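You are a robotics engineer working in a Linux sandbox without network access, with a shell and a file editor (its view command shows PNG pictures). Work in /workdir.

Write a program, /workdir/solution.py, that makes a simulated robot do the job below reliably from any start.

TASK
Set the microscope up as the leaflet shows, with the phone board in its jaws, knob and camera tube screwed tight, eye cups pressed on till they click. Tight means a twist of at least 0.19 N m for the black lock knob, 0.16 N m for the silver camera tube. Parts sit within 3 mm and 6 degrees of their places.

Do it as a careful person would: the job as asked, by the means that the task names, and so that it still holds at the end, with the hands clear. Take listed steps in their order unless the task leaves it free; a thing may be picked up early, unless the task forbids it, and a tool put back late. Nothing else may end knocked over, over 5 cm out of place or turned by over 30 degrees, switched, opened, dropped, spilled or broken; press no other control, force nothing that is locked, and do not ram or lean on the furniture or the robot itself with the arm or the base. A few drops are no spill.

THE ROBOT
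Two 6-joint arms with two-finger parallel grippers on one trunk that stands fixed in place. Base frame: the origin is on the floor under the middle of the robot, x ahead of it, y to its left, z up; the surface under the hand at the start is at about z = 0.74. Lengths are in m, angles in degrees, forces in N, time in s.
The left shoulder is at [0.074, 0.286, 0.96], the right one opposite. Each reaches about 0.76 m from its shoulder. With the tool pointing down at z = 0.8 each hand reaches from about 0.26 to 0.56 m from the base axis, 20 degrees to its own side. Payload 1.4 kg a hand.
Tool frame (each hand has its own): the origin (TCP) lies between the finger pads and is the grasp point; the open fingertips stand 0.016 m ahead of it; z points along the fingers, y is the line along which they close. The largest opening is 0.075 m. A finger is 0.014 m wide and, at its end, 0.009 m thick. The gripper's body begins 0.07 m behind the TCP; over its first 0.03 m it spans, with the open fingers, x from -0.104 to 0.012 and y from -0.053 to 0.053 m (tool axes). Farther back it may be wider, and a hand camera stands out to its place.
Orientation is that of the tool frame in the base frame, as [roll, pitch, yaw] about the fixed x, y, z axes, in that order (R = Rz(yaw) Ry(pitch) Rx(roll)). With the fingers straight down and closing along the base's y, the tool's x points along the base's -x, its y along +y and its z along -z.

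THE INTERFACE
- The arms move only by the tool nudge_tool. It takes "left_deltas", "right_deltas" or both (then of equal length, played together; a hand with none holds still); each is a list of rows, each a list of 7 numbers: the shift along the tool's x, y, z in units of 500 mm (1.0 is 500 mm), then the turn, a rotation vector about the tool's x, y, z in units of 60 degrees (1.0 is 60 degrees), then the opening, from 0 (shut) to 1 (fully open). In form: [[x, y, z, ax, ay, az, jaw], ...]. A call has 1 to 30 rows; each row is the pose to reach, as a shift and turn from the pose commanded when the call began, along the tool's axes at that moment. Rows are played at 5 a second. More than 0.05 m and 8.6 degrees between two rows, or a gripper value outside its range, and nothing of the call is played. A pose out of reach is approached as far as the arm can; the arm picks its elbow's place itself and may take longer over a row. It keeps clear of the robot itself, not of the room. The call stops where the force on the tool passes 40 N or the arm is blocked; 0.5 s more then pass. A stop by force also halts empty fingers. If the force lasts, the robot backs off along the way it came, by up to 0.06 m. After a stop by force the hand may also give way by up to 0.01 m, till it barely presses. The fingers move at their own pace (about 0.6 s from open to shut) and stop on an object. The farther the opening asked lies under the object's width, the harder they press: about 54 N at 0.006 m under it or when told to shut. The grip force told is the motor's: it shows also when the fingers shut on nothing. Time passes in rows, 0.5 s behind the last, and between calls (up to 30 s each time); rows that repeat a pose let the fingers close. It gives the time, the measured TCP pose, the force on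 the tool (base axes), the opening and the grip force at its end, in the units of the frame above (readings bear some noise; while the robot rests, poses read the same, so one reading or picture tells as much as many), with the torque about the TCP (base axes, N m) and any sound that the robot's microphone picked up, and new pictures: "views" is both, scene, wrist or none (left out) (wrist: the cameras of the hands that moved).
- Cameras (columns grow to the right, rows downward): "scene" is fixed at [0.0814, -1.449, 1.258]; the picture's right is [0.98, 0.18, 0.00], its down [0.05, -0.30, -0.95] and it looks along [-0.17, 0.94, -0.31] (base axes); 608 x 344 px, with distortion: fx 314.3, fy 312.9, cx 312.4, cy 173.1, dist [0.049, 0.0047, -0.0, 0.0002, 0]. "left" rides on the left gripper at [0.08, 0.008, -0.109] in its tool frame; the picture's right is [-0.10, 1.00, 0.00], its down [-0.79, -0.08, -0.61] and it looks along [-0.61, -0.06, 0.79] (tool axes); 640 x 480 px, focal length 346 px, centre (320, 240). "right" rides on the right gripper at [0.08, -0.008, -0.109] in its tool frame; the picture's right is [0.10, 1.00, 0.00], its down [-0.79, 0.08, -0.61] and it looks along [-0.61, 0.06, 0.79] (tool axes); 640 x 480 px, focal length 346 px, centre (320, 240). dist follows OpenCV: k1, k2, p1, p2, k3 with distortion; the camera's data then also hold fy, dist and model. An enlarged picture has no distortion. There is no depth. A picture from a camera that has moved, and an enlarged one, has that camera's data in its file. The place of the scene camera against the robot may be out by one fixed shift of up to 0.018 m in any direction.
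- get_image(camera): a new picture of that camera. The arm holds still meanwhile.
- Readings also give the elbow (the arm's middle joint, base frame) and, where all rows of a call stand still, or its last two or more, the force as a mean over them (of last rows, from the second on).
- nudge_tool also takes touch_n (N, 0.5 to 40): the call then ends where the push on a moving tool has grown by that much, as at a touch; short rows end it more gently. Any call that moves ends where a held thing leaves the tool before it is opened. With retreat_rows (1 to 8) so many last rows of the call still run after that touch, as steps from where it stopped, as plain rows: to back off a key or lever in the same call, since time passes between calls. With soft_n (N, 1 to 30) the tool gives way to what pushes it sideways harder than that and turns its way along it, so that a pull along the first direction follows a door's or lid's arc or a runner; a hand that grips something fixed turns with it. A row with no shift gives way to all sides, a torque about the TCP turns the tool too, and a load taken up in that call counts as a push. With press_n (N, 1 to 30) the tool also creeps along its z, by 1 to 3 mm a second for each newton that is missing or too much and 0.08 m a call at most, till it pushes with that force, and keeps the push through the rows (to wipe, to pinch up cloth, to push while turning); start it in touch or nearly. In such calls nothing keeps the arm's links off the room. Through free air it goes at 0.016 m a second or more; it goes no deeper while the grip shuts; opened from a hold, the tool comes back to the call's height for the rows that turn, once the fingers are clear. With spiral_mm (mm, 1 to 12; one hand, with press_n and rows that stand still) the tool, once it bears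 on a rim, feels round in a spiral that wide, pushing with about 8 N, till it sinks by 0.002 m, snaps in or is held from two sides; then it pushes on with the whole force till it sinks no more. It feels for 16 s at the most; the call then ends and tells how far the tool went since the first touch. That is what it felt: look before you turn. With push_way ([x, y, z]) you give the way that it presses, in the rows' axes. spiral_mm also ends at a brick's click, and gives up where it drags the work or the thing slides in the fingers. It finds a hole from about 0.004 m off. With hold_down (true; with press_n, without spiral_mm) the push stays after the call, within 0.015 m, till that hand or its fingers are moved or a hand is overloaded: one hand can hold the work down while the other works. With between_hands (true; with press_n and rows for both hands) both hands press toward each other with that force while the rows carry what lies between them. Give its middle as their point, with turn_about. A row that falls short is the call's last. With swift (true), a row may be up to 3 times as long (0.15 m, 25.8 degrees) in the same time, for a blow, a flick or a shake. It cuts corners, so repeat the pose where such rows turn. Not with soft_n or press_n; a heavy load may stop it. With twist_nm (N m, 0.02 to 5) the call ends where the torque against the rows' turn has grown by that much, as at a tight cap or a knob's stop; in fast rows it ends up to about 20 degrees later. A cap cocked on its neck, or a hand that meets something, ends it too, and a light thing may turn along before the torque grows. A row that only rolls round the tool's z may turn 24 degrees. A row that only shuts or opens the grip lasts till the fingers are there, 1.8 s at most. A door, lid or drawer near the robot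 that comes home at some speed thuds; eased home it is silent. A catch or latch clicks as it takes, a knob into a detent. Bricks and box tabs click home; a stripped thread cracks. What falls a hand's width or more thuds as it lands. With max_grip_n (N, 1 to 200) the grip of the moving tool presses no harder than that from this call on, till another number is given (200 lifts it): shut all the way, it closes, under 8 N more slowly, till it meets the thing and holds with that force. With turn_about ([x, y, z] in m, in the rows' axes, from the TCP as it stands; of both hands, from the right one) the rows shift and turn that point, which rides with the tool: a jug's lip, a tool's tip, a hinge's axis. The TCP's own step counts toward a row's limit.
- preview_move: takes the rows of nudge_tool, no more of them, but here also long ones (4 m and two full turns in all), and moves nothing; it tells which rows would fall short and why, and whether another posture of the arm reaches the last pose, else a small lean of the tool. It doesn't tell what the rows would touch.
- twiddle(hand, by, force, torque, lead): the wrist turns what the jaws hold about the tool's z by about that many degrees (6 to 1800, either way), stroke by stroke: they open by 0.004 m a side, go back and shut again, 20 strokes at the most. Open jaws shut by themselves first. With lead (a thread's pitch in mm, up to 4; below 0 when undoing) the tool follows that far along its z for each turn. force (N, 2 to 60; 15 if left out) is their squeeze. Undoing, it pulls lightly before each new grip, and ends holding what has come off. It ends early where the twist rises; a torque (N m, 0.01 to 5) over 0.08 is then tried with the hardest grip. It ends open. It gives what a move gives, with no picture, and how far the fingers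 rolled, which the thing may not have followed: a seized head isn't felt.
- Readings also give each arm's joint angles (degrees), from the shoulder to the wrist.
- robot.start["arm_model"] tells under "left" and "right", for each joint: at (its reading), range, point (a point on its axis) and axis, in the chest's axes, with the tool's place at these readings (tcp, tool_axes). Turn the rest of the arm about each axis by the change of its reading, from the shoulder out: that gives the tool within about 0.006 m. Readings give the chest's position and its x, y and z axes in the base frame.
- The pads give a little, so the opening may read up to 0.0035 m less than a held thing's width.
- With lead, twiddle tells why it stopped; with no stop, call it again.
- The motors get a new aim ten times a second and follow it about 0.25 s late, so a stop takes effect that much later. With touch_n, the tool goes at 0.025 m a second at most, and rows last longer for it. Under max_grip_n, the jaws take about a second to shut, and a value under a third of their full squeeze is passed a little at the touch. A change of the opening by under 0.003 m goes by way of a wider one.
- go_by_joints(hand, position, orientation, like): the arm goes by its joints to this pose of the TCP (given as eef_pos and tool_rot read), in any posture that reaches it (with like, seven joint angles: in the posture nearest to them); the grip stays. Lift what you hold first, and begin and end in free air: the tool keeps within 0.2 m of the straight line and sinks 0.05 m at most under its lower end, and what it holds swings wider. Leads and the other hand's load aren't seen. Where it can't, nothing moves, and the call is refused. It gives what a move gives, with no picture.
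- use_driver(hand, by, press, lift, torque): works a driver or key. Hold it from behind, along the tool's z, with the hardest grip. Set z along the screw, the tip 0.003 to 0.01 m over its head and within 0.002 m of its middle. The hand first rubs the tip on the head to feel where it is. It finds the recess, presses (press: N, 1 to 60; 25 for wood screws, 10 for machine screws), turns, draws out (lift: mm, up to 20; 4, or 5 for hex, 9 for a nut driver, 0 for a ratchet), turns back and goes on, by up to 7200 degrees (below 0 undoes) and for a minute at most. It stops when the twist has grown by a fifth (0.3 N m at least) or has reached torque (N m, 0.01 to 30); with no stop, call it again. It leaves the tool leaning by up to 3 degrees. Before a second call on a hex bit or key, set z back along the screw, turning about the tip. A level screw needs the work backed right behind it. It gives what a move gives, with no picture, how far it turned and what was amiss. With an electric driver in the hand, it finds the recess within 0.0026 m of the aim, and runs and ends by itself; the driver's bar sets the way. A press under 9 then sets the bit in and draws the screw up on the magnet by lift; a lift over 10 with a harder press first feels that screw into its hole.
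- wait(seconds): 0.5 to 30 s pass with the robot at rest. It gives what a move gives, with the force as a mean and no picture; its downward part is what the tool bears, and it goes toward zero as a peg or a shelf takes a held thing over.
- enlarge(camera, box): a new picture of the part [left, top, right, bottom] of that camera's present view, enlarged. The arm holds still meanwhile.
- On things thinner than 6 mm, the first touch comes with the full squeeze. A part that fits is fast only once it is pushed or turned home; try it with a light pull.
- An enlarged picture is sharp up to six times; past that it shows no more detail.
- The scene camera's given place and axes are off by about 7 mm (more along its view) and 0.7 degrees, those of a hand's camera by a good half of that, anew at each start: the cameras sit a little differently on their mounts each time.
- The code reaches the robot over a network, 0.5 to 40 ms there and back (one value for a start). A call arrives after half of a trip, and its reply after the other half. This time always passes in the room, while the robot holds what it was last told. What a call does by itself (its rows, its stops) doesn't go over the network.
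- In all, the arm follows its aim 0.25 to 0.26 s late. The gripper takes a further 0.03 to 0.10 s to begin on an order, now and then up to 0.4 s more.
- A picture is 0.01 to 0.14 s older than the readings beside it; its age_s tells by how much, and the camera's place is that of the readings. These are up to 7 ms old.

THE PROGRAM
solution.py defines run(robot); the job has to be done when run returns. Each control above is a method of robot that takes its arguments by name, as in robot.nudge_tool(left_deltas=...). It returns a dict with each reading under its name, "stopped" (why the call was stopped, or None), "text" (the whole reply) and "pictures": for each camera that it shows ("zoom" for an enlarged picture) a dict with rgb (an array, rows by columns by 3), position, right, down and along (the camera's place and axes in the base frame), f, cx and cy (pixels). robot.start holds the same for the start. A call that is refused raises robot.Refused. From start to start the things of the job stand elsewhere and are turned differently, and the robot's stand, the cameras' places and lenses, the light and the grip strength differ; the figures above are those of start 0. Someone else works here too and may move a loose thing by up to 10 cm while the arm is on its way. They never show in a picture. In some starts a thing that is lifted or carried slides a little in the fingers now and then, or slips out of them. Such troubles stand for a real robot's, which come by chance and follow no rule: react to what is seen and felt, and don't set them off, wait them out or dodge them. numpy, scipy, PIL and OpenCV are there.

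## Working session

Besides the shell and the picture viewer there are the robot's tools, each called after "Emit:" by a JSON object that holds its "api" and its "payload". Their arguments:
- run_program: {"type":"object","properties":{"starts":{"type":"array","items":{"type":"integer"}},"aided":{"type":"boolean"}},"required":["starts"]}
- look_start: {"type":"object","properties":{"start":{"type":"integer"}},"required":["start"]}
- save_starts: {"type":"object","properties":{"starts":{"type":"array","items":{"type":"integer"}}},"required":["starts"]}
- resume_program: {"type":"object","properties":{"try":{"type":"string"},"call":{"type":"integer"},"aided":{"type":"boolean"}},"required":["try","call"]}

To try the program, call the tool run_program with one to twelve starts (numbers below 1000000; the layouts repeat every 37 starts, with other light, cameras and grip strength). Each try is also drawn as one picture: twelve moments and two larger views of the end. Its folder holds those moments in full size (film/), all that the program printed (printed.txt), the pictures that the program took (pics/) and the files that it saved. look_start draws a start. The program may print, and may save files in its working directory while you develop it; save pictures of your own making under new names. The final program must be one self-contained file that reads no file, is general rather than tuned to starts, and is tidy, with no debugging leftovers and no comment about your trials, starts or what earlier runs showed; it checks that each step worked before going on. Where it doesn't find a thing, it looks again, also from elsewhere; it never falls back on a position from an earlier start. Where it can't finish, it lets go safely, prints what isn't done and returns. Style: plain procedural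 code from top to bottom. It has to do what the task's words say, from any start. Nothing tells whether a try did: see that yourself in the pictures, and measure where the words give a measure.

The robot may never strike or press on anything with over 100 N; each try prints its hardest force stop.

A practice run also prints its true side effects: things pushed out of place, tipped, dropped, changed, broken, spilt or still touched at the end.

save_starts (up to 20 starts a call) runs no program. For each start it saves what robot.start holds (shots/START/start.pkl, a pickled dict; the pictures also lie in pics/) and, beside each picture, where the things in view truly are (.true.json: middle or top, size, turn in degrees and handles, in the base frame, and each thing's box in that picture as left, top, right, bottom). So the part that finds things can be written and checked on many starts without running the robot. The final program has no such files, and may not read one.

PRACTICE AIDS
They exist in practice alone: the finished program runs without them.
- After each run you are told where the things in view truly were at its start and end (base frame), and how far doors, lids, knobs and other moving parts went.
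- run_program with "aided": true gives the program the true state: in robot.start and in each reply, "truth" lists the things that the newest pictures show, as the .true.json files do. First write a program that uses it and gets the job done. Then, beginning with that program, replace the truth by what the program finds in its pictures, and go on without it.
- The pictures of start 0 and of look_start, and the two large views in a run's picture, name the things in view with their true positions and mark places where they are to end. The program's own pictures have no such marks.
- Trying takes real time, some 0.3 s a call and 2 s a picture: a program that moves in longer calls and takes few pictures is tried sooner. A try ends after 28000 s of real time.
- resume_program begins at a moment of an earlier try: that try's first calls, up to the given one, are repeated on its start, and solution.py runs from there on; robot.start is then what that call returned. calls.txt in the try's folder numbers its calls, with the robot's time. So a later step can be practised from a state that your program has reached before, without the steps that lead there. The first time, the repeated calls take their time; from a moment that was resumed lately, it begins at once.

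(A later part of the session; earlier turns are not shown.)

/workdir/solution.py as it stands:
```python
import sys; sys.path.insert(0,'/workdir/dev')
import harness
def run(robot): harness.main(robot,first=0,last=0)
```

```bash
cd /workdir && cat src/30_parts.py && cat dev/harness.py dev/sim.py dev/why.py
```

```text
FINGER = ((-64, -75, 20), (-45.8, -57.5, 19.7), (-10.1, -29.4, 6.6), (4.4, -17.5, 4.6), (16.3, -4.4, 2.7))
LAMP_HEAD = mm(0, -29.2, 67.2) @ turn("x", 127.5)
BODY_HEAD = mm(0, -41.2, 117.7) @ turn("x", 25)


def extrude(profile, low, high, paint, at):
    """A profile in x and z, drawn out along y."""
    middle = np.mean(profile, 0)
    rings = [[(*middle, -high)] * len(profile), [(*p, -high) for p in profile],
             [(*p, -low) for p in profile], [(*middle, -low)] * len(profile)]
    return loft(rings, paint, at @ turn("x", 90))


def base_pieces():
    pieces = [block(95, 103.5, 0, 20, "blue", bevel=1.8, corner=14),
              collar(23.1, 20.1, 7.7, 20, 66, 2.5, 2.3, "blue", mm(0, 71.5))]
    for s in (1, -1):
        pieces.append(collar(10.6, 10.6, 4.2, 20, 38, 1.9, 2.2, "black", mm(s * 72, 33.5)))
        for t in (1, -1):
            pieces.append(block(1.85, 5, 20, 24.2, "black", mm(s * 57.45, -33.5 + t * 23.6)))
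            pieces.append(block(6.85, 1.85, 20, 24.2, "black", mm(s * 52.45, -33.5 + t * 30.45)))
    return pieces


def plate_pieces():
    return [block(55, 28, 0, 10, "white", corner=2.5, steps=2)] + [patch(4.3, 4.3, 10, "hole", mm(x)) for x in (42, -42)]


def jaw_pieces():
    stop = [(18.5, 18), (23, 18), (23, 23.3), (20.9, 23.3), (18.5, 21)]
    return [block(4, 4, 0, 9.8, "silver", mm(-2.6), bevel=0.8), block(10, 23, 9, 18, "brown"),
            filling(extrude([(-10, 18), (4, 18), (4, 23.4), (0.5, 27), (-10, 27)], -23, 23, "brown", mm()),
                    block(7, 23, 18, 27, "brown", mm(-3))),
            extrude(stop, -10, -4, "brown", turn("z", 90)), extrude(stop, 4, 10, "brown", turn("z", -90))]


def board_pieces():
    return [block(34.5, 18, 0, 1, "green", corner=1.2, steps=1), block(14.8, 17.2, 1, 4, "beige", mm(-7)),
            block(7, 10, 1, 3, "black", mm(19, 4))]


def lamp_pieces():
    return [block(6, 6, 0, 18, "silver", bevel=1), block(9, 9, 17, 45.2, "black", bevel=1.4, corner=1.41, steps=1),
            drum(3.5, 45, 66.5, "silver", sides=8), drum(3.5, 0, 18, "silver", mm(z=66.5) @ turn("x", 53), sides=8),
            lathe([(0, -19.7), (5, -19.7), (8, -14.7), (8, 0), (0, 0)], "black", LAMP_HEAD, 20)]


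def column_pieces():
    return [prism([(0, 0, 0), (12.7, 9.7, 0), (15, 12, 2.3), (15, 12, 143.8), (12.7, 9.7, 146), (0, 0, 146)], "silver"),
            drum(4, 146, 154, "steel", sides=16)]


def sleeve_pieces():
    return [collar(23, 20, 7.5, 0, 48, 2.4, 2.2, "black")]


def arm_pieces():
    ring = [(27.5, 0), (35, 0), (35, 19.7), (30.5, 19.7), (27.5, 16.7), (27.5, 0)]
    pieces = [collar(23.1, 20.1, 7.7, 0, 50, 2.5, 2.3, "blue"), lathe(ring, "blue", mm(0, -105), 36),
              block(15, 27, 0, 18.6, "blue", mm(0, -47))]
    for s in (1, -1):
        pieces.append(drum(15.6, 23, 37.2, "black", mm(z=28) @ turn("y", 90 * s), bevel=1, sides=20))
        pieces.append(block(2.6, 5, 18.6, 29.5, "blue", mm(s * 11.2, -58)))
    return pieces


def knob_pieces():
    return [drum(18.3, 0.5, 17.5, "black")]


def body_pieces():
    head = BODY_HEAD
    pieces = [drum(27, 0, 46, "black", bevel=1.5, sides=36),
              prism([(0, 0, 44), (28, 37, 44), (28, 37, 84.4), (23.4, 32.4, 89), (0, 0, 89)], "yellow", mm(0, 3), corner=10.3),
              block(8, 8, 44.8, 53, "yellow", mm(0, 44)), block(46, 15.8, -40.7, -23.5, "yellow", head, corner=15.2),
              drum(12.3, 89, 95.5, "yellow", mm(0, 20)), drum(12.3, 95.5, 97.5, "silver", mm(0, 20)),
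              patch(9, 9, 97.5, "black", mm(0, 20), sides=24)]
    for s in (1, -1):
        pieces.append(lathe([(12, -23.5), (15.1, -23.5), (15.1, 0), (13.7, 0), (12, -2), (12, -23.5)],
                            ["steel"] * 4 + ["black"], head @ mm(s * 30)))
        pieces.append(patch(4, 22.2, 28, "blue", mm(0, 3.5, 61.1) @ turn("y", 90 * s)))
    return pieces


def tube_pieces():
    return [lathe([(11.9, 0), (16.9, 0), (16.9, 34), (13.7, 34), (11.9, 31.8), (11.9, 0)], "silver")]


def camera_pieces():
    return [drum(11.5, 0, 21, "silver", bevel=1.5), drum(21, 20, 56, "red", bevel=2.5), patch(14, 14, 56, "glass", sides=28)]


def eyepiece_pieces():
    barrel = [(0, 22), (15, 22), (15, 29.3), (15, 32.7), (15, 45.5), (12, 45.5), (12, 50.7), (10.7, 52), (0, 52)]
    return [drum(11.5, 0, 23, "silver", bevel=2), lathe(barrel, ["black"] * 2 + ["white"] + ["black"] * 4 + ["glass"])]


def cup_pieces():
    return [lathe([(12.3, 0), (17, 0), (17, 15), (14.8, 15), (12.3, 12.5), (12.3, 0)], "rubber")]


def finger_pieces(width):
    """The two fingers at this opening, in the tool's frame."""
    pieces = []
    for s in (1, -1):
        rings = []
        for z, back, thick in FINGER:
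            inner = width / MM / 2 + 0.0377 * (12.5 - z)
            ring = [(6.2, inner + thick, z), (back, inner + thick, z), (back, inner, z), (6.2, inner, z)]
            rings.append([(x, s * y, z) for x, y, z in ring[::s]])
        pieces.append(loft([[np.mean(rings[0], 0)] * 4] + rings + [[np.mean(rings[-1], 0)] * 4], "hand"))
    return pieces


def palm_pieces():
    return [block(58, 60, -100, -60, "hand", mm(-46)), drum(32, -200, -100, "hand", mm(-44), sides=8)]
"""dev harness: execs src, logs to log.txt, saves states. CONFIG comes from solution.py"""
import sys, traceback, copy
sys.path.insert(0,'/workdir/dev')
import lib
from lib import *
G=lib.__dict__
class Wrap:
    def __init__(s,r,n=0): s.r=r; s.n=n; s.start=r.start; s.Refused=r.Refused; s.last=None; s.truth={}; s.rec=[]
    def __getattr__(s,k):
        f=getattr(s.r,k)
        def g(**kw):
            s.n+=1
            try: r=f(**kw)
            except s.r.Refused as e: say('REFUSED',k,str(e)[:200]); raise
            s.last=r
            for t in r.get('truth') or []: s.truth[t['name'],len([1 for u in r['truth'][:r['truth'].index(t)] if u['name']==t['name']])]=t
            if r.get('stopped'): say('STOPPED',r['stopped'][:90])
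            far=[l for l in r['text'].split('\n') if 'out of reach' in l]
            if far: say('SHORT',far[0][40:200])
            snd=[l for l in r['text'].split('\n') if 'sound' in l.lower() or 'heard' in l.lower()]
            if snd: say('SOUND',snd)
            return r
        return g
R=None; T0=time.time()
def say(*a):
    with open('log.txt','a') as f: print(f"[{R.n if R else 0} {time.time()-T0:.0f}s]",*a,file=f)
def f1(v,k=1): return ' '.join(f'{x*k:.1f}' for x in np.ravel(v))
def f2(v,k=1): return ' '.join(f'{x*k:.2f}' for x in np.ravel(v))
def tw(t): return f1(t[:3],1e3)+' | '+f1(np.degrees(t[3:]))
def strip(w):
    w=dict(w); w['robot']=None; return w
def dump(w,name): pickle.dump((R.n if R else 0,strip(w)),open(name+'.pkl','wb'))
def load(path,robot=None):
    if os.path.basename(path)[0]=='v':
        import show
        v,w=show.load_view(path.split('/')[-2],os.path.basename(path)[1:-4]); n=v['n']
        study(w,v,[t for t in w['things'] if t['on'] and not t['fitted']])
    else: n,w=pickle.load(open(path,'rb'))
    w['robot']=robot; w.setdefault('clicked',False)
    for t in w['things']: t['shape']=shape_of(t['kind'])
    for h in HANDS:
        w[h]['adrift']=w[h]['adrift'] or np.abs(w[h]['read']-PARK).max()<5
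        if np.ndim(w[h]['load'])==0: w[h].update(load=(w[h]['load'],0,0,0),droop=np.zeros(6))
    return n,w
def wrap(name,after=None,before=None):
    f=G[name]
    def g(*a,**k):
        if before: before(*a,**k)
        r=f(*a,**k)
        if after: after(r,*a,**k)
        return r
    G[name]=g
def truth_err(w,t):
    T=[u for u in (R.last.get('truth') or []) if NAME.get(u['name'])==t['kind']]
    if not T: return ''
    d=min((middle_of(w,t)-u['centre'] for u in T),key=norm)
    return ' err '+f1(d,1e3)
def hooks():
    def b_study(w,v,first=(),others=True):
        if others and 'n' not in v:
            v['n']=R.n; ww=strip(w); ww['things']=None
            pickle.dump((dict(v,tones=None),copy.deepcopy([dict(t,shape=None,on=(t['on']['slot'] if isinstance(t['on'],dict) else t['on'])) for t in w['things']]),ww),open(f'v{R.n}.pkl','wb'))
    def a_study(fits,w,v,first=(),others=True):
        if not others and not len(first)==1 or 'n' not in v: return
        by={t['slot']:t for t in w['things']}
        say(' look',' ; '.join((by[s]['kind']+(' None' if f is None else f" {f['fit']:.2f}/{f['surprise']:.1f}"+(f" [{tw(f['moved'])}]{truth_err(w,by[s])}" if by[s] in first and (not by[s]['fitted'] and by[s]['kind']!='base') else truth_err(w,by[s]) if by[s]['kind']=='base' else ''))) for s,f in fits.items() if by[s] in first))
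    wrap('study',a_study,b_study)
    def a_play(r,w,h,aims,**o):
        R.rec.append((R.n,h,np.array(aims),w[h]['read'],w[h]['load'],r[h+'_force'],r[h+'_wrist_torque'],w[h]['width']))
        if np.abs(w[h]['read']-aims[-1]).max()>6 and not r['stopped']: say('FAR',f1(aims[-1]-w[h]['read']),r['stopped'])
    wrap('play',a_play)
    wrap('match',lambda r,v,sc,i,*a:i==0 and 'n' not in v and len(sc)>20 and 'paints' not in v and say(' grip',r and (f2(r['fit']),'slid',f1(r['slid']))))
    wrap('height_over',lambda r,*a:say(' h',f1(r,1e3)))
    wrap('line_up',lambda r,w,h,*a:say(' line_up miss',f2(r[1],1e3)))
    def a_follow(r,w,h,tools,*a,**k):
        if len(tools)>5 and angle_of(inverse(tools[0])@tools[4])>25 and not r['stopped']: return
        say(' follow',f1(norm(tools[-1][:3,3]-tools[0][:3,3]),1e3),'off(world)',f1(tool_of(w,h)[:3,3]-tools[-1][:3,3],1e3),'ang',f1(angle_of(inverse(tools[-1])@tool_of(w,h))),'F',f1(r[h+'_force']))
    wrap('follow',a_follow)
    wrap('trim',lambda r,w,h,t:say(' trim',f1(tool_of(w,h)[:3,3]-t[:3,3],1e3)))
    wrap('next_move',lambda r,w,t,g,*a:say('MOVE',t['kind'],r and (r['hand'],round(r['price'],2),'goal' if any(r['station'] is x for x in g) else f1(r['station']['at'][:2,3],1e3)+' rest %d'%angle_between(r['station']['at'][:3,2],UP),'tilt',round(float(angle_between(r['tool'][:3,2],-UP))),f1(reading_for(w,r['hand'],r['tool'])))))
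    wrap('set_jaws',lambda r,w,h,*a,**k:sys._getframe(2).f_code.co_name!='screw_home' and say(' jaws',f1(w[h]['width'],1e3),f1(r[h+'_gripper_force'])))
    wrap('settle',lambda r,w,t,*a:say('FOUND',t['kind'],f1(middle_of(w,t),1e3),'tilt',round(float(angle_between(t['at'][:3,2],UP)))))
    wrap('twist_on',lambda r,*a:say(' twist',f2(r)))
    wrap('best_stroke',lambda r,w,*a:say('STROKE',r[0],len(r[1]),'tilt',round(float(angle_between(r[1][0][:3,2],-UP)))))
    wrap('put_aside',None,lambda w,t,a:say('PUT ASIDE',t['kind']))
    wrap('find_again',None,lambda w,t:say('FIND AGAIN',t['kind']))
    def b_search(w,views,kinds,*a,**k):
        if kinds is PARTS or len(kinds)==1 and kinds[0] in PARTS: pickle.dump(([{k:v[k] for k in('rgb','camera','f','centre','size','hand','width','q')} for v in views],strip(w)),open(f'search{R.n}.pkl','wb'))
    wrap('search',None,b_search)
    G['print']=lambda *a:(say('PRINT',*a),print(*a))
def main(robot,state=None,first=0,last=99,extra=None,skip=()):
    global R
    R=Wrap(robot); hooks()
    try:
        if state: R.n,w=load(state,R)
        else:
            w=new_world(R); G['survey'](w); dump(w,'s0'); say('STATE s0 missing',[t['kind'] for t in w['things'] if t['lost']])
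        for i,step in list(enumerate(STEPS))[first:last]:
            if i in skip: continue
            G['do_step'](w,*step); dump(w,f's{i+1}'); say(f'STATE s{i+1} after',step[0])
        if extra: extra(w)
    except Exception:
        say(traceback.format_exc()); print(traceback.format_exc()[-120:])
    pickle.dump(R.rec,open('rec.pkl','wb')); pickle.dump(R.truth,open('truth.pkl','wb'))
"""sim.py STATE.. : kinematic dry run of all steps (no pictures, no physics)"""
import sys; sys.path.insert(0,'/workdir/dev')
from harness import *
import harness
def install(seed=0,verbose=False):
    rng=np.random.default_rng(seed); S={'rows':0,'calls':0,'log':[],'want':None,'strokes':0,'picks':0}
    G['SOFTNESS']=np.zeros(6); G['lag_of']=lambda w,h,q:np.zeros(6); G['learn_lag']=lambda *a:None; G['learn_droop']=lambda *a:None
    def note(*a):
        S['log'].append(' '.join(map(str,a)))
        if verbose: print(*a,flush=True)
    def play(w,h,aims,**o):
        aims=np.vstack([*aims]); S['rows']+=len(aims); S['calls']+=1
        if (aims<JOINT_LOW-[50,0,20,0,15,0]).any() or (aims>JOINT_HIGH+[50,0,0,0,15,0]).any(): note('LIMIT',sys._getframe(2).f_code.co_name,f1(aims[slack_of(aims).argmin()]))
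        w[h]['aim']=w[h]['read']=aims[-1]
        w[h]['width']=max(w[h]['jaw']*OPENING,S['want'] if w[h]['jaw']==0 else 0)
        return {'stopped':None}
    def jump(w,h,q): w[h].update(aim=q,read=q,adrift=False)
    G['play']=play; G['jump']=jump; G['press']=lambda w,*a:w.update(clicked=True)
    G['take_view']=lambda w,h:None
    def jiggle(w,t,a,b): 
        m=pose(None,middle_of(w,t)); t['at']=m@shift(*rng.normal(0,a*MM,2))@turn('z',rng.normal(0,b))@inverse(m)@t['at']
    def look_at(w,h,*things):
        for t in things:
            if not t['on']: jiggle(w,t,.7,1)
        return [True]*len(things)
    G['look_at']=look_at
    def check_grip(w,t,*o,fresh=False):
        if fresh: t['at']=mm(rng.normal(0,.8),0,rng.normal(0,.8))@turn('y',rng.normal(0,1))@t['at']
        return True
    G['check_grip']=check_grip
    def rr(w,t,h,tool,width): S['want']=width
    wrap('reach_round',None,rr)
    def a_set(r,w,t,*a):
        t['at']=shift(z=floor_at(w,t['at'][None,:3,3])[0]-apply(t['at'],t['shape']['points'])[:,2].min())@t['at']
    wrap('set_down',a_set)
    def twist_on(w,h,r,seat): S['strokes']+=1; return float(S['strokes']%3==0 or sys._getframe(1).f_code.co_name=='tighten')
    G['twist_on']=twist_on
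    def fa(w,t): note('FIND',t['kind']); t['lost']=False
    G['find_again']=fa
    def a_move(r,w,t,g,*a):
        if verbose: sys.stdout.write(' '.join(map(str,(' MOVE',t['kind'],r and (r['hand'],round(float(r['price']),1),'goal' if any(r['station'] is x for x in g) else f1(r['station']['at'][:2,3],1e3),'tilt',round(float(angle_between(r['tool'][:3,2],-UP))),'rest',round(float(angle_between(r['station']['at'][:3,2],UP)))),f'{time.time()-S["t"]:.1f}s\n'))).replace("'",''))
    wrap('next_move',a_move,lambda *a:S.update(t=time.time()))
    wrap('pick_up',lambda *a:S.update(picks=S['picks']+1))
    wrap('put_aside',None,lambda w,t,*a:note('ASIDE',t['kind']))
    wrap('best_stroke',lambda r,w,t,*a:note('stroke',len(r[1]),'t%d'%angle_between(r[1][0][:3,2],-UP)))
    import builtins
    G['print']=lambda *a:note(str(a[0])[14:60])
    return S
def dry(w,S,steps=range(99),keep=None):
    out=[]
    for i,step in enumerate(STEPS):
        n=S['picks']; S['log'].clear(); t0=time.time()
        if keep: dump(w,f'/workdir/tmp/{keep}_{i}')
        if i in steps:
            try: G['do_step'](w,*step)
            except Trouble as e: S['log'].append('FAILED')
        for t in [t for t in w['things'] if t['kind']==step[0] and not t['fitted']]:
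            host,seat=free_seats(w,*step[:3])[0]
            if step[0] in THREADS: seat=seat@mm(z=-THREADS[step[0]][1])
            put_thing(w,t,seat,spread_of(.1,.1,.1,.1),host); t['fitted']=True
            for h in HANDS: w[h].update(read=PARK,aim=PARK,load=NO_LOAD,jaw=1.,width=OPENING)
        extra=S['picks']-n-1-(step[0] in PAIRS); dt=time.time()-t0
        if i in steps and (extra or S['log'] or dt>8): out.append(f"{step[0]}{'+%d'%extra if extra>0 else ''}{' %.0fs'%dt if dt>8 else ''}{' '+str(list(dict.fromkeys(S['log']))) if S['log'] else ''}".replace("'",''))
    return out
if __name__=='__main__':
    a=sys.argv[1:]; v=a[0]=='-v'; a=a[v:]; steps=range(99)
    if a[0].startswith('-s'): steps=eval('['+a[0][2:]+']'); a=a[1:]
    S=install(int(os.environ.get('SEED',0)),v)
    for run in a:
        w=load(f'/workdir/runs/{run}/s0.pkl' if '.' not in run else run)[1]; t0=time.time(); S['rows']=S['calls']=0
        for h in HANDS: w[h]['aim']=w[h]['read']
        out=dry(w,S,steps,keep='dry'+run.split('start')[-1] if '.' not in run else None)
        print(run.split('start')[-1],f"{time.time()-t0:.0f}s rows {S['rows']} calls {S['calls']}:",'; '.join(out),flush=True)
"""why.py STATE STEP : why is there no move"""
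import sys; sys.path.insert(0,'/workdir/dev')
from harness import *
from collections import Counter
def blockers(w,thing,hand,stops,L):
    outs=np.array([stops[k]['way']*(stops[k]['travel']+.02) for k in L['stop']]); c=Counter()
    wide=np.where([stops[k]['host'] is not None for k in L['stop']],L['width']+.008,loose_width(L['width']))
    bad={}
    for name,P,least in (('at',L['tool'],.0015),('out',pose(None,outs)@L['tool'],.005),('back',L['tool']@shift(z=-BACK_OFF),.005)):
        q=reading_for(w,hand,P); bad['lim']=bad.get('lim',False)|(slack_of(q)<2); bad['trunk']=bad.get('trunk',False)|(3*trunk_room(hand,q,wide)<least)
        C,r=arm_balls(frames_at(w,hand,q),wide); bad['table']=bad.get('table',False)|((C[...,2]-TABLE-r).min(1)<least)
        for t in present(w):
            if t is not thing: bad[t['kind']]=bad.get(t['kind'],False)|((solid_distance(t['shape'],apply(inverse(place_of(w,t)),C))-r).min(1)<least)
    return Counter('+'.join(k for k in bad if bad[k][i]) or 'ok' for i in range(len(L))).most_common(40)
def why(w,step):
    kind=step[0]; goals=seat_stations(w,kind,free_seats(w,*step[:3]),step[3]*MM)
    for thing in [t for t in w['things'] if t['kind']==kind and not t['fitted']]:
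        print(kind,f1(middle_of(w,thing),1e3),'tilt',f1(angle_between(place_of(w,thing)[:3,2],UP)),'yaw',f1(heading(place_of(w,thing))),'base',f1(present(w,'base')[0]['at'][:2,3],1e3),f1(heading(present(w,'base')[0]['at'])))
        g,wd,gp=grasps_of(kind); stops=[station(place_of(w,thing),travel=thing['sunk'])]+goals
        L=np.concatenate(links_at(w,thing,stops,0,g,wd))
        for s in range(len(stops)):
            for h,hand in enumerate(HANDS):
                l=L[(L['stop']==s)&(L['hand']==h)]
                if len(l):
                    b=blockers(w,thing,hand,stops,l); b=sorted(b,key=lambda x:(x[0]!='ok',x[0].count('+'),-x[1]))[:6]
                    print('  stop',s,hand,len(l),' '.join(f'{k}:{v}' for k,v in b))
if __name__=='__main__':
    for a in sys.argv[1:]:
        s,i=a.split(':'); w=load(f'/workdir/tmp/dry{s}_{i}.pkl' if '/' not in s else s)[1]; why(w,STEPS[int(i)])
```

```bash
cd /workdir && cat src/60_search.py
```

```text
# ----------------------------------------------------------------------------------------------
# Finding things: poses on a grid are rated by colours and edges, and the best ones are fitted
# ----------------------------------------------------------------------------------------------

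def add_maps(view):
    """At half size: how much each pixel looks like each paint, and how near it is to an edge of each direction."""
    rgb = cv2.pyrDown(view["rgb"]).astype(np.float32)
    least = np.minimum.reduce(cv2.split(rgb))
    low, high = np.percentile(least, (80, 96))
    rgb = rgb * np.float32(PALETTE[PAINT["table"]] / np.median(rgb[(least >= low) & (least <= high)], 0)) + 8
    mean = rgb @ np.full(3, 1 / 3, np.float32)
    tints, paints = rgb / mean[..., None] - 1, []
    for name, colour in zip(COLOURS, np.float32(PALETTE + 8)):
        tint, light = colour / colour.mean() - 1, np.log(mean / colour.mean())
        depth = np.clip(tints @ tint / (tint @ tint + 1e-6), 0.6, 1.7)
        off_tint = norm(tints - depth[..., None] * tint) / ((0.16 if name == "black" else 0.08) + 0.16 * norm(tint))
        darkest = {"black": -3, "silver": -1.1, "blue": -1, "white": -0.3, "table": -0.25, "foam": -0.3}.get(name, -0.7)
        paints.append(np.exp(-off_tint ** 2 / 2 - (light - np.clip(light, darkest, 0.5)) ** 2 / 0.06))
    paints[PAINT["glass"]] = np.max([paints[PAINT[name]] for name in ("glass", "black", "silver")], 0)
    right, down = (cv2.Sobel(view["tones"], -1, *order, scale=1 / 8) for order in ((1, 0), (0, 1)))
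    xx, yy, xy = (np.einsum("...i,...i", *pair) for pair in ((right, right), (down, down), (right, down)))
    level, slant = (xx - yy) / (xx + yy + 5), 2 * xy / (xx + yy + 5)
    edges = [np.uint8(np.maximum(cv2.addWeighted(level, np.cos(a), slant, np.sin(a), 0), 0) * 255) for a in np.arange(8) * np.pi / 4]
    view["paints"] = np.uint8(np.array(paints) * 255)
    view["edges"] = {size: np.array([cv2.blur(cv2.dilate(e, np.ones((size, size), np.uint8)), (3, 3))[::2, ::2] for e in edges])
                     for size in (5, 11)}


def add_known(world, view, things):
    """At half size: how far off the known things and the hand are, and where they account for the colour seen."""
    if "paints" not in view:
        add_maps(view)
    pixels = np.stack(np.meshgrid(*(np.arange(3.0, n, 8) for n in view["size"])), -1)
    depth, paint, _, owner = (v.reshape(*pixels.shape[:2], -1).repeat(4, 0).repeat(4, 1)[..., 0]
                              for v in cast(scene_of(world, view, things), rays_of(view, pixels).reshape(-1, 3)))
    view["depth"] = np.pad(np.float32(np.minimum(depth, 9))[1:-1, 1:-1], 1)
    view["known"] = np.isin(owner, [k for k, t in enumerate(things) if t["kind"] in ("leaflet", "carton")]) | (owner >= len(things))
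    for p in np.unique(paint[owner >= 0]):
        view["known"] |= (cv2.dilate(np.uint8((paint == p) & (owner >= 0)), None, iterations=3) > 0) & (view["paints"][p] > 100)


def half_pixels(view, x, y, z):
    """Where points in the camera's axes fall in the half-size maps, as one number each."""
    (cx, cy), (width, height) = view["centre"].tolist(), (view["size"] // 2).tolist()
    scale = view["f"] / 2 / np.maximum(z, 0.01)
    return np.int32(np.clip(y * scale + (cy + 1) / 2, 0, height - 1)) * width + np.int32(np.clip(x * scale + (cx + 1) / 2, 0, width - 1))


@functools.cache
def template(kind, round_about, down):
    """Edge points with their directions, and points on faces with their paints, as seen from one side."""
    shape = shape_of(kind)
    view = {"f": 500.0, "centre": np.array([319.5, 319.5]), "size": np.array([640, 640])}
    at = shift(z=max(0.35, 3 * shape["radius"])) @ turn("y", 180 - 15 * down) @ turn("z", -20 * round_about) @ \
        shift(*-shape["middle"])
    line, rng = outline(view, [(shape, at)], 0, 120), np.random.default_rng(0)
    weights = np.cumsum(sureness(line["change"]) + 0.3 * line["border"])
    picked = np.searchsorted(weights, (np.arange(48) * 0.618034 % 1) * weights[-1])
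    ends = shape["points"][shape["edges"][line["edges"][picked]]]
    rays = rays_of(view, np.stack(np.meshgrid(*np.linspace(line["pixels"].min(0), line["pixels"].max(0), 50).T), -1))
    depth, paint = cast([(shape, at)], rays.reshape(-1, 3))[:2]
    grid = paint.reshape(50, 50).astype(np.uint8)
    inner = (cv2.erode(grid, None) == cv2.dilate(grid, None)).ravel()
    weights = np.isfinite(depth) * (inner + 0.01)
    weights /= np.maximum(np.bincount(paint, weights)[paint], 2) ** 0.75
    spots = rng.choice(len(paint), 24, p=weights / weights.sum())
    faces = apply(inverse(at), rays.reshape(-1, 3)[spots] * depth[spots, None])
    return np.float32(faces.T), paint[spots], np.float32(line["points"][picked].T), np.float32(unit(ends[:, 1] - ends[:, 0]).T)


def rate(view, kind, poses, fine):
    """For many poses of a thing: the shares of its edges and of its colours that are there, and the share in sight."""
    local = np.float32(inverse(view["camera"]) @ poses)
    spin, place, n = local[:, :3, :3], local[:, :3, 3:], 48 if fine else 16
    way = -np.einsum("ni,nij->nj", apply(local, shape_of(kind)["middle"]), spin)
    sides = np.round(np.degrees(np.arctan2(way[:, 1], way[:, 0])) / 20) % 18 * 13 + np.round(np.degrees(np.arccos(unit(way)[:, 2])) / 15)
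    sides, which = np.unique(sides.astype(int), return_inverse=True)
    faces, paints, points, tangents = (np.array(v) for v in zip(*(template(kind, *divmod(int(s), 13)) for s in sides)))
    x, y, z = np.moveaxis(spin @ faces[which, :, :n // 2] + place, 1, 0)
    spots = half_pixels(view, x, y, z)
    seen = np.float32(view["depth"].take(spots) > z - 0.015)
    colours = np.einsum("ij,ij->i", view["paints"].take(paints[which, :n // 2] * view["depth"].size + spots), seen)
    shown = seen @ np.ones(n // 2, np.float32)
    colours, edges = colours / 255 / (shown + 0.2), np.zeros(len(poses))
    some = np.flatnonzero(colours > 0.45)
    x, y, z = np.moveaxis(spin[some] @ points[which[some], :, :n] + place[some], 1, 0)
    dx, dy, dz = np.moveaxis(spin[some] @ tangents[which[some], :, :n], 1, 0)
    spots = half_pixels(view, x, y, z)
    seen = np.float32(view["depth"].take(spots) > z - 0.015)
    normal = np.int32(np.arctan2(dx * z - x * dz, y * dz - dy * z) * (8 / np.pi) + 8.5) % 8
    met = view["edges"][5 if fine else 11].take(normal * view["depth"].size + spots)
    edges[some] = np.einsum("ij,ij->i", met, seen) / 255 / (seen @ np.ones(n, np.float32) + 1)
    return edges, colours, shown / (n // 2)


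def view_worth(views, places, radius):
    """How good each picture is for a thing of this radius at each of these places."""
    worth = []
    for view in views:
        local = apply(inverse(view["camera"]), places)
        x, y, z = local.T[:, None] + 0.7 * radius * np.array([[0, 1, -1, 0, 0], [0, 0, 0, 1, -1], [0] * 5])[..., None]
        seen = view["depth"].take(half_pixels(view, x, y, z)) > np.maximum(z - radius - 0.03, 0.01)
        worth.append(seen.mean(0) ** 3 / np.maximum(norm(local), 0.2 + radius) ** 2)
    return np.array(worth)


def rate_all(views, kind, poses, fine, count):
    """The ratings of many poses, each from the pictures that show its place best."""
    shape = shape_of(kind)
    places, which = np.unique(np.round(apply(poses, shape["middle"]) / 0.02).astype(int) @ [1, 1000, 1000000],
                              return_index=True, return_inverse=True)[1:]
    worth = view_worth(views, apply(poses[places], shape["middle"]), shape["radius"])
    worth *= worth >= np.sort(worth, 0)[-min(count, len(views))]
    total, weight = np.zeros(len(poses)), np.zeros(len(poses))
    for view, good in zip(views, worth):
        chosen = np.flatnonzero(good[which] > 0.3)
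        for some in np.array_split(chosen, len(chosen) // 5000 + 1) if len(chosen) else ():
            edges, colours, seen = rate(view, kind, poses[some], fine)
            total[some] += edges * colours * seen ** 2
            weight[some] += seen ** 2
    return total / (weight + 0.1)


def floor_at(world, places):
    """The height of the table, or of the tray or the base on it, under these places."""
    floor = np.full(len(places), TABLE)
    for thing in present(world, "tray", "base"):
        _, _, half, _, high = thing["shape"]["solids"][0]
        floor[(np.abs(apply(inverse(thing["at"]), places)[:, :2]) < half).all(1)] = TABLE + high
    return floor


def likely_places(views, kind, region, step):
    """The places on a grid near which some picture shows the thing's main colour beside an edge."""
    shape = shape_of(kind)
    places = np.stack(np.meshgrid(*(np.arange(low, high, step) for low, high in region), [TABLE + 0.015]), -1).reshape(-1, 3)
    worth = view_worth(views, places, 0.01)
    worth *= worth >= np.sort(worth, 0)[-min(2, len(views))]
    likely = np.zeros(len(places), bool)
    size = np.ones((min(int(shape["radius"] * 700), 90) + 3,) * 2, np.uint8)
    for view, good in zip(views, worth > 0):
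        if good.any():
            near = np.minimum(cv2.dilate(view["paints"][shape["main"]] * ~view["known"], None), view["edges"][5].max(0))
            spots = half_pixels(view, *apply(inverse(view["camera"]), places[good]).T)
            likely[good] |= cv2.dilate(cv2.blur(near, (3, 3)), size).take(spots) > 130
    return places[likely]


def distinct(kind, poses, scores, count, apart):
    """The best poses that differ from each other by so many metres at some corner."""
    shape = shape_of(kind)
    marks = shape["middle"] + np.vstack([np.zeros(3), np.eye(3) * shape["radius"] * 0.6])
    order = np.argsort(-scores)[:4000]
    alike = likenesses(kind)
    marks = marks[[0, 3]] if len(alike) > 2 else marks
    spots, kept = apply(poses[order], marks), []
    while len(order) and len(kept) < count:
        kept.append(order[0])
        others = (norm(spots[:, None] - apply(poses[order[0]] @ alike[:2], marks)).max(2) > apart).all(1)
        order, spots = order[others], spots[others]
    return poses[kept], scores[kept]


def candidates(world, views, kind, region, rests, count, spread=3):
    """The poses in a region at which a thing of this kind most seems to lie."""
    shape = shape_of(kind)
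    step = 0.004 + 0.07 * shape["radius"]
    places = likely_places(views, kind, region, step)
    places[:, 2] = floor_at(world, places) if shape["radius"] < 0.1 else TABLE
    found, ratings = [np.zeros((0, 4, 4))], [np.zeros(0)]
    for rest in rests if len(places) else ():
        alike = KINDS[kind][1] if abs(rest[2, 2]) > 0.999 else 1
        gap = min(np.degrees(1.6 * step / shape["radius"]), 24)
        spins = turn("z", np.array([-90.0]) if kind in BYSTANDERS else np.arange(0, 360 / alike, gap if alike <= 2 else 360))
        poses = (shift(*places.T)[:, None] @ (spins @ rest)).reshape(-1, 4, 4)
        poses = distinct(kind, poses, rate_all(views, kind, poses, False, min(spread, 2)), 40, 2 * step)[0]
        nudges = np.stack(np.meshgrid(*[np.linspace(-0.9, 0.9, 5)] * 2, np.linspace(-0.8, 0.8, 5 if alike <= 2 else 1)), -1).reshape(-1, 3)
        pivots = pose(None, apply(poses, shape["middle"]))[:, None]
        poses = (pivots @ shift(*nudges.T[:2] * step) @ turn("z", nudges[:, 2] * gap) @ inverse(pivots) @ poses[:, None]).reshape(-1, 4, 4)
        found.append(poses)
    for tray in present(world, "tray"):
        found += [tray["at"] @ mm(*at, foot) @ turn("z", np.arange(4) * 90.0) for kinds, at, _, foot in TRAY_HOLES if kind in kinds]
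    poses = np.concatenate(found)
    if not len(poses):
        return []
    poses, ratings = distinct(kind, poses, rate_all(views, kind, poses, True, spread), 3 * count, 0.25 * shape["radius"] + 0.003)
    free = [k for k, at in enumerate(poses) if unclaimed(world, kind, at)][:count]
    return [poses[k] for k in free if ratings[k] > max(0.15, 0.6 * ratings[free[0]])]


def colour_match(view, shape, at):
    """For a thing at this pose in the camera's axes: how well its colours are there and end at its rim, and its share in sight."""
    corners = project(view, apply(at, shape["points"]))
    step = max(2.0, np.ptp(corners, axis=0).max() / 26)
    pixels = np.stack(np.meshgrid(*map(np.arange, corners.min(0) - 4 * step, corners.max(0) + 5 * step, [step] * 2)), -1)
    rays = rays_of(view, pixels)
    depth, paint = (v.reshape(rays.shape[:2]) for v in cast([(shape, at)], rays.reshape(-1, 3))[:2])
    spots, inside = half_pixels(view, *np.moveaxis(rays, -1, 0)), np.isfinite(depth)
    clear = view["depth"].take(spots) > np.minimum(depth, apply(at, shape["middle"])[2] + 9 * inside) - 0.005
    near, far = (cv2.dilate(np.uint8(inside), None, iterations=n) for n in (1, 3))
    ring = spots[(far > near) & clear & ~view["known"].take(spots)]
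    spilt = view["paints"][shape["main"]].take(ring) / 255 @ (1 - view["paints"][PAINT["silver"]].take(ring) / 255) / (len(ring) + 20)
    weights = (inside & clear) * (0.1 + (cv2.erode(np.uint8(paint), None) == cv2.dilate(np.uint8(paint), None)))
    own = (view["paints"].take(paint * view["depth"].size + spots) * weights).sum() / 255 / (weights.sum() + 0.5)
    return own * (1 - spilt) ** 2, (inside & clear).sum() / (inside.sum() + 1)


def judge(world, views, kind, at, others, sizes, count):
    """Fits a supposed thing to its best pictures in turn; gives a score of up to 1 and the fitted pose."""
    shape = shape_of(kind)
    worth = view_worth(views, apply(at, shape["middle"])[None], shape["radius"])[:, 0]
    spread, shake = upright_spread(shape, at, *sizes), upright_spread(shape, at, 1.5, 1.5, 0.4, 0.4)
    total, weight = 0.0, 0.12
    for k in np.argsort(-worth)[:min(count, (worth > 0.3).sum())]:
        view = views[k]
        scene = scene_of(world, view, others)
        fit = match(view, [(shape, inverse(view["camera"]) @ at)] + scene, 0, spread + shake, 80)
        if fit:
            colours, seen = colour_match(view, shape, fit["at"])
            total += fit["fit"] * colours * np.exp(-max(fit["surprise"] - 2.5, 0) / 4) * seen ** 2
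            weight += seen ** 2
            if believable(fit):
                at = at @ from_twist(spread @ np.linalg.solve(spread + shake, fit["moved"]))
                spread = spread - spread @ np.linalg.solve(np.eye(6) + fit["information"] @ (spread + shake), fit["information"]) @ spread
            if weight > 1 and total < 0.15 * weight:
                break
    return total / weight, at


def solid_distance(shape, points):
    """How far points, given in a thing's axes, lie outside its plain solids."""
    least = np.full(points.shape[:-1], np.inf)
    for at, form, half, low, high in shape["solids"]:
        p = apply(inverse(at), points)
        out = np.abs(p[..., :2]) - half if form == "square" else norm(p[..., :2])[..., None] - half[0]
        out = np.concatenate([out, np.abs(p[..., 2:] - (low + high) / 2) - (high - low) / 2], -1)
        least = np.minimum(least, norm(np.maximum(out, 0)) + np.minimum(out.max(-1), 0))
    return least


def overlap(world, shape, at, thing):
    """The share of either of two things' surfaces that lies in the other."""
    between = inverse(place_of(world, thing)) @ at
    if norm(apply(between, shape["middle"]) - thing["shape"]["middle"]) > shape["radius"] + thing["shape"]["radius"]:
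        return 0.0
    return max((solid_distance(thing["shape"], apply(between, shape["skin"])) < 0.001).mean(),
               (solid_distance(shape, apply(inverse(between), thing["shape"]["skin"])) < 0.001).mean())


def unclaimed(world, kind, at):
    """Whether no known thing is where this one would be; the tray and the base may hold a part of it."""
    return all(overlap(world, shape_of(kind), at, thing) < (0.45 if thing["kind"] in ("tray", "base", "stand") else 0.12)
               for thing in present(world))


def settle(world, thing, guess, fitted, across):
    """Enters a found thing; one that was found upright is taken to stand level at the height of its support."""
    shape = thing["shape"]
    if guess[2, 2] > 0.999 and fitted[2, 2] > 0.99:
        middle = np.r_[apply(fitted, shape["middle"])[:2], apply(guess, shape["middle"])[2]]
        at, sizes = pose(None, middle) @ turn("z", heading(fitted)) @ shift(*-shape["middle"]), (across, 0.4, 0.3, 5)
    elif angle_between(guess[2, :3], fitted[2, :3]) < 6:
        at, sizes = shift(z=apply(guess, shape["middle"])[2] - apply(fitted, shape["middle"])[2]) @ fitted, (across, 0.8, 2.5, 5)
    else:
        at, sizes = fitted, (across, 2.5, 5, 5)
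    put_thing(world, thing, at, upright_spread(shape, at, *sizes))
    lowest = apply(at, shape["points"])[:, 2].min()
    thing["sunk"] = max(floor_at(world, at[None, :3, 3])[0] - lowest, 0.0) * (thing["kind"] not in ("tray", "base"))
    if thing["kind"] == "board" and abs(lowest - TABLE - STAND_HEIGHT * MM) < 0.002:
        stand = next(t for t in world["things"] if t["kind"] == "stand")
        put_thing(world, stand, at @ mm(z=-STAND_HEIGHT), spread_of(0.1, 0.1, 0.1, 0.1))


def search(world, views, kinds, region, any_way=False, rough=False):
    """Looks for the missing things of these kinds in the pictures, the surest first; gives those that it found."""
    found = []
    for _ in range(3):
        missing = {t["kind"]: t for t in world["things"] if t["lost"] and t["kind"] in kinds}
        if not missing or not views:
            break
        known, guesses, before = present(world), [], len(found)
        for view in views:
            add_known(world, view, known)
        for kind in missing:
            rests = rest_poses(kind)[0] if any_way or kind in TOP_HEAVY else [shift(*-shape_of(kind)["middle"][:2])]
            rests = rests + [mm(z=STAND_HEIGHT)] * (kind == "board")
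            for guess in candidates(world, views, kind, region, rests, 4 + 4 * (len(rests) > 2), 1 if rough else 3):
                score, fitted = judge(world, views, kind, guess, known, *(((12, 12, 4, 6), 1) if rough else ((3, 1.5, 4, 6), 4)))
                guesses.append((score * (1 if guess[2, 2] > 0.999 or kind in TOP_HEAVY else 0.85), kind, guess, fitted))
        for score, kind, guess, fitted in sorted(guesses, key=lambda g: -g[0]):
            thing = next((t for t in world["things"] if t["lost"] and t["kind"] == kind), None)
            if thing and score > (0.15 if kind in BYSTANDERS else 0.3) and unclaimed(world, kind, fitted):
                settle(world, thing, guess, guess if rough else fitted, 25 if rough else 4)
                found.append(thing)
        if len(found) == before:
            break
    return found


def find_leaflet(world, views):
    """Finds the leaflet, which stands at the back facing the robot, by the pattern of its panels."""
    ink = np.float32([list(row) for row in LEAFLET_INK.split()])
    cells = apply(SHEET, np.stack(np.meshgrid(np.arange(-202.5, 210, 15), np.arange(114.5, -148, -15), 0), -1).reshape(-1, 3) * MM)
    for view in views:
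        add_known(world, view, present(world))
        light = np.log(cv2.pyrDown(view["rgb"]).min(2) + np.float32(20))
        view["ink"] = cv2.GaussianBlur(np.minimum(cv2.blur(cv2.dilate(light, np.ones((21, 21))), (15, 15)) - light, 1.1), (0, 0), 1.8)

    def likeness(spots, every):
        poses, due = shift(spots[:, 0], spots[:, 1], TABLE) @ turn("z", spots[:, 2]), ink.ravel()[::every]
        total = np.zeros(len(spots))
        for view in views:
            local = np.float32(inverse(view["camera"]) @ poses)
            some = np.flatnonzero((local[:, 2, 3] > 0.15) & (norm(local[:, :2, 3]) < 1.2 * local[:, 2, 3]))
            x, y, z = np.moveaxis(local[some, :3, :3] @ np.float32(cells[::every].T) + local[some, :3, 3:], 1, 0)
            pixels = half_pixels(view, x, y, z)
            seen, dark = np.float32(view["depth"].take(pixels) > z), view["ink"].take(pixels)
            count = seen.sum(1, keepdims=True) + 1e-3
            a, b = ((v - (v * seen).sum(1, keepdims=True) / count) * seen for v in (dark, due))
            total[some] += np.maximum((a * b).sum(1) / (norm(a) * norm(b) + 1e-3), 0) ** 4 * count[:, 0] * every / ink.size
        return total

    def grid(*axes):
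        return np.stack(np.meshgrid(*axes), -1).reshape(-1, 3)

    spots = grid(np.arange(0.48, 0.86, 0.014), np.arange(-0.45, 0.3, 0.016), np.arange(-102, -77, 6))
    for every, kept, size in ((3, 12, 0.5), (1, 1, 0.2)):
        spots = (spots[np.argsort(-likeness(spots, every))[:kept], None] + grid(*[(-1, 0, 1)] * 3) * [0.014, 0.016, 6] * size).reshape(-1, 3)
    scores = likeness(spots, 1)
    if scores.max() > 0.4:
        x, y, yaw = spots[scores.argmax()]
        leaflet = next(t for t in world["things"] if t["kind"] == "leaflet")
        put_thing(world, leaflet, shift(x, y, TABLE) @ turn("z", yaw), spread_of(3, 0.1, 0.1, 1))


def review(world, views, things):
    """Learns from earlier pictures where these things are, and then places those pictures' cameras anew."""
    now = {hand: world[hand]["read"] for hand in HANDS}
    for view in views:
        note_joints(world, view["hand"], view["q"])
        study(world, view, things, others=False)
    for view in views:
        note_joints(world, view["hand"], view["q"])
        view["camera"] = camera_of(world, view["hand"])
    for hand in HANDS:
        note_joints(world, hand, now[hand])
```

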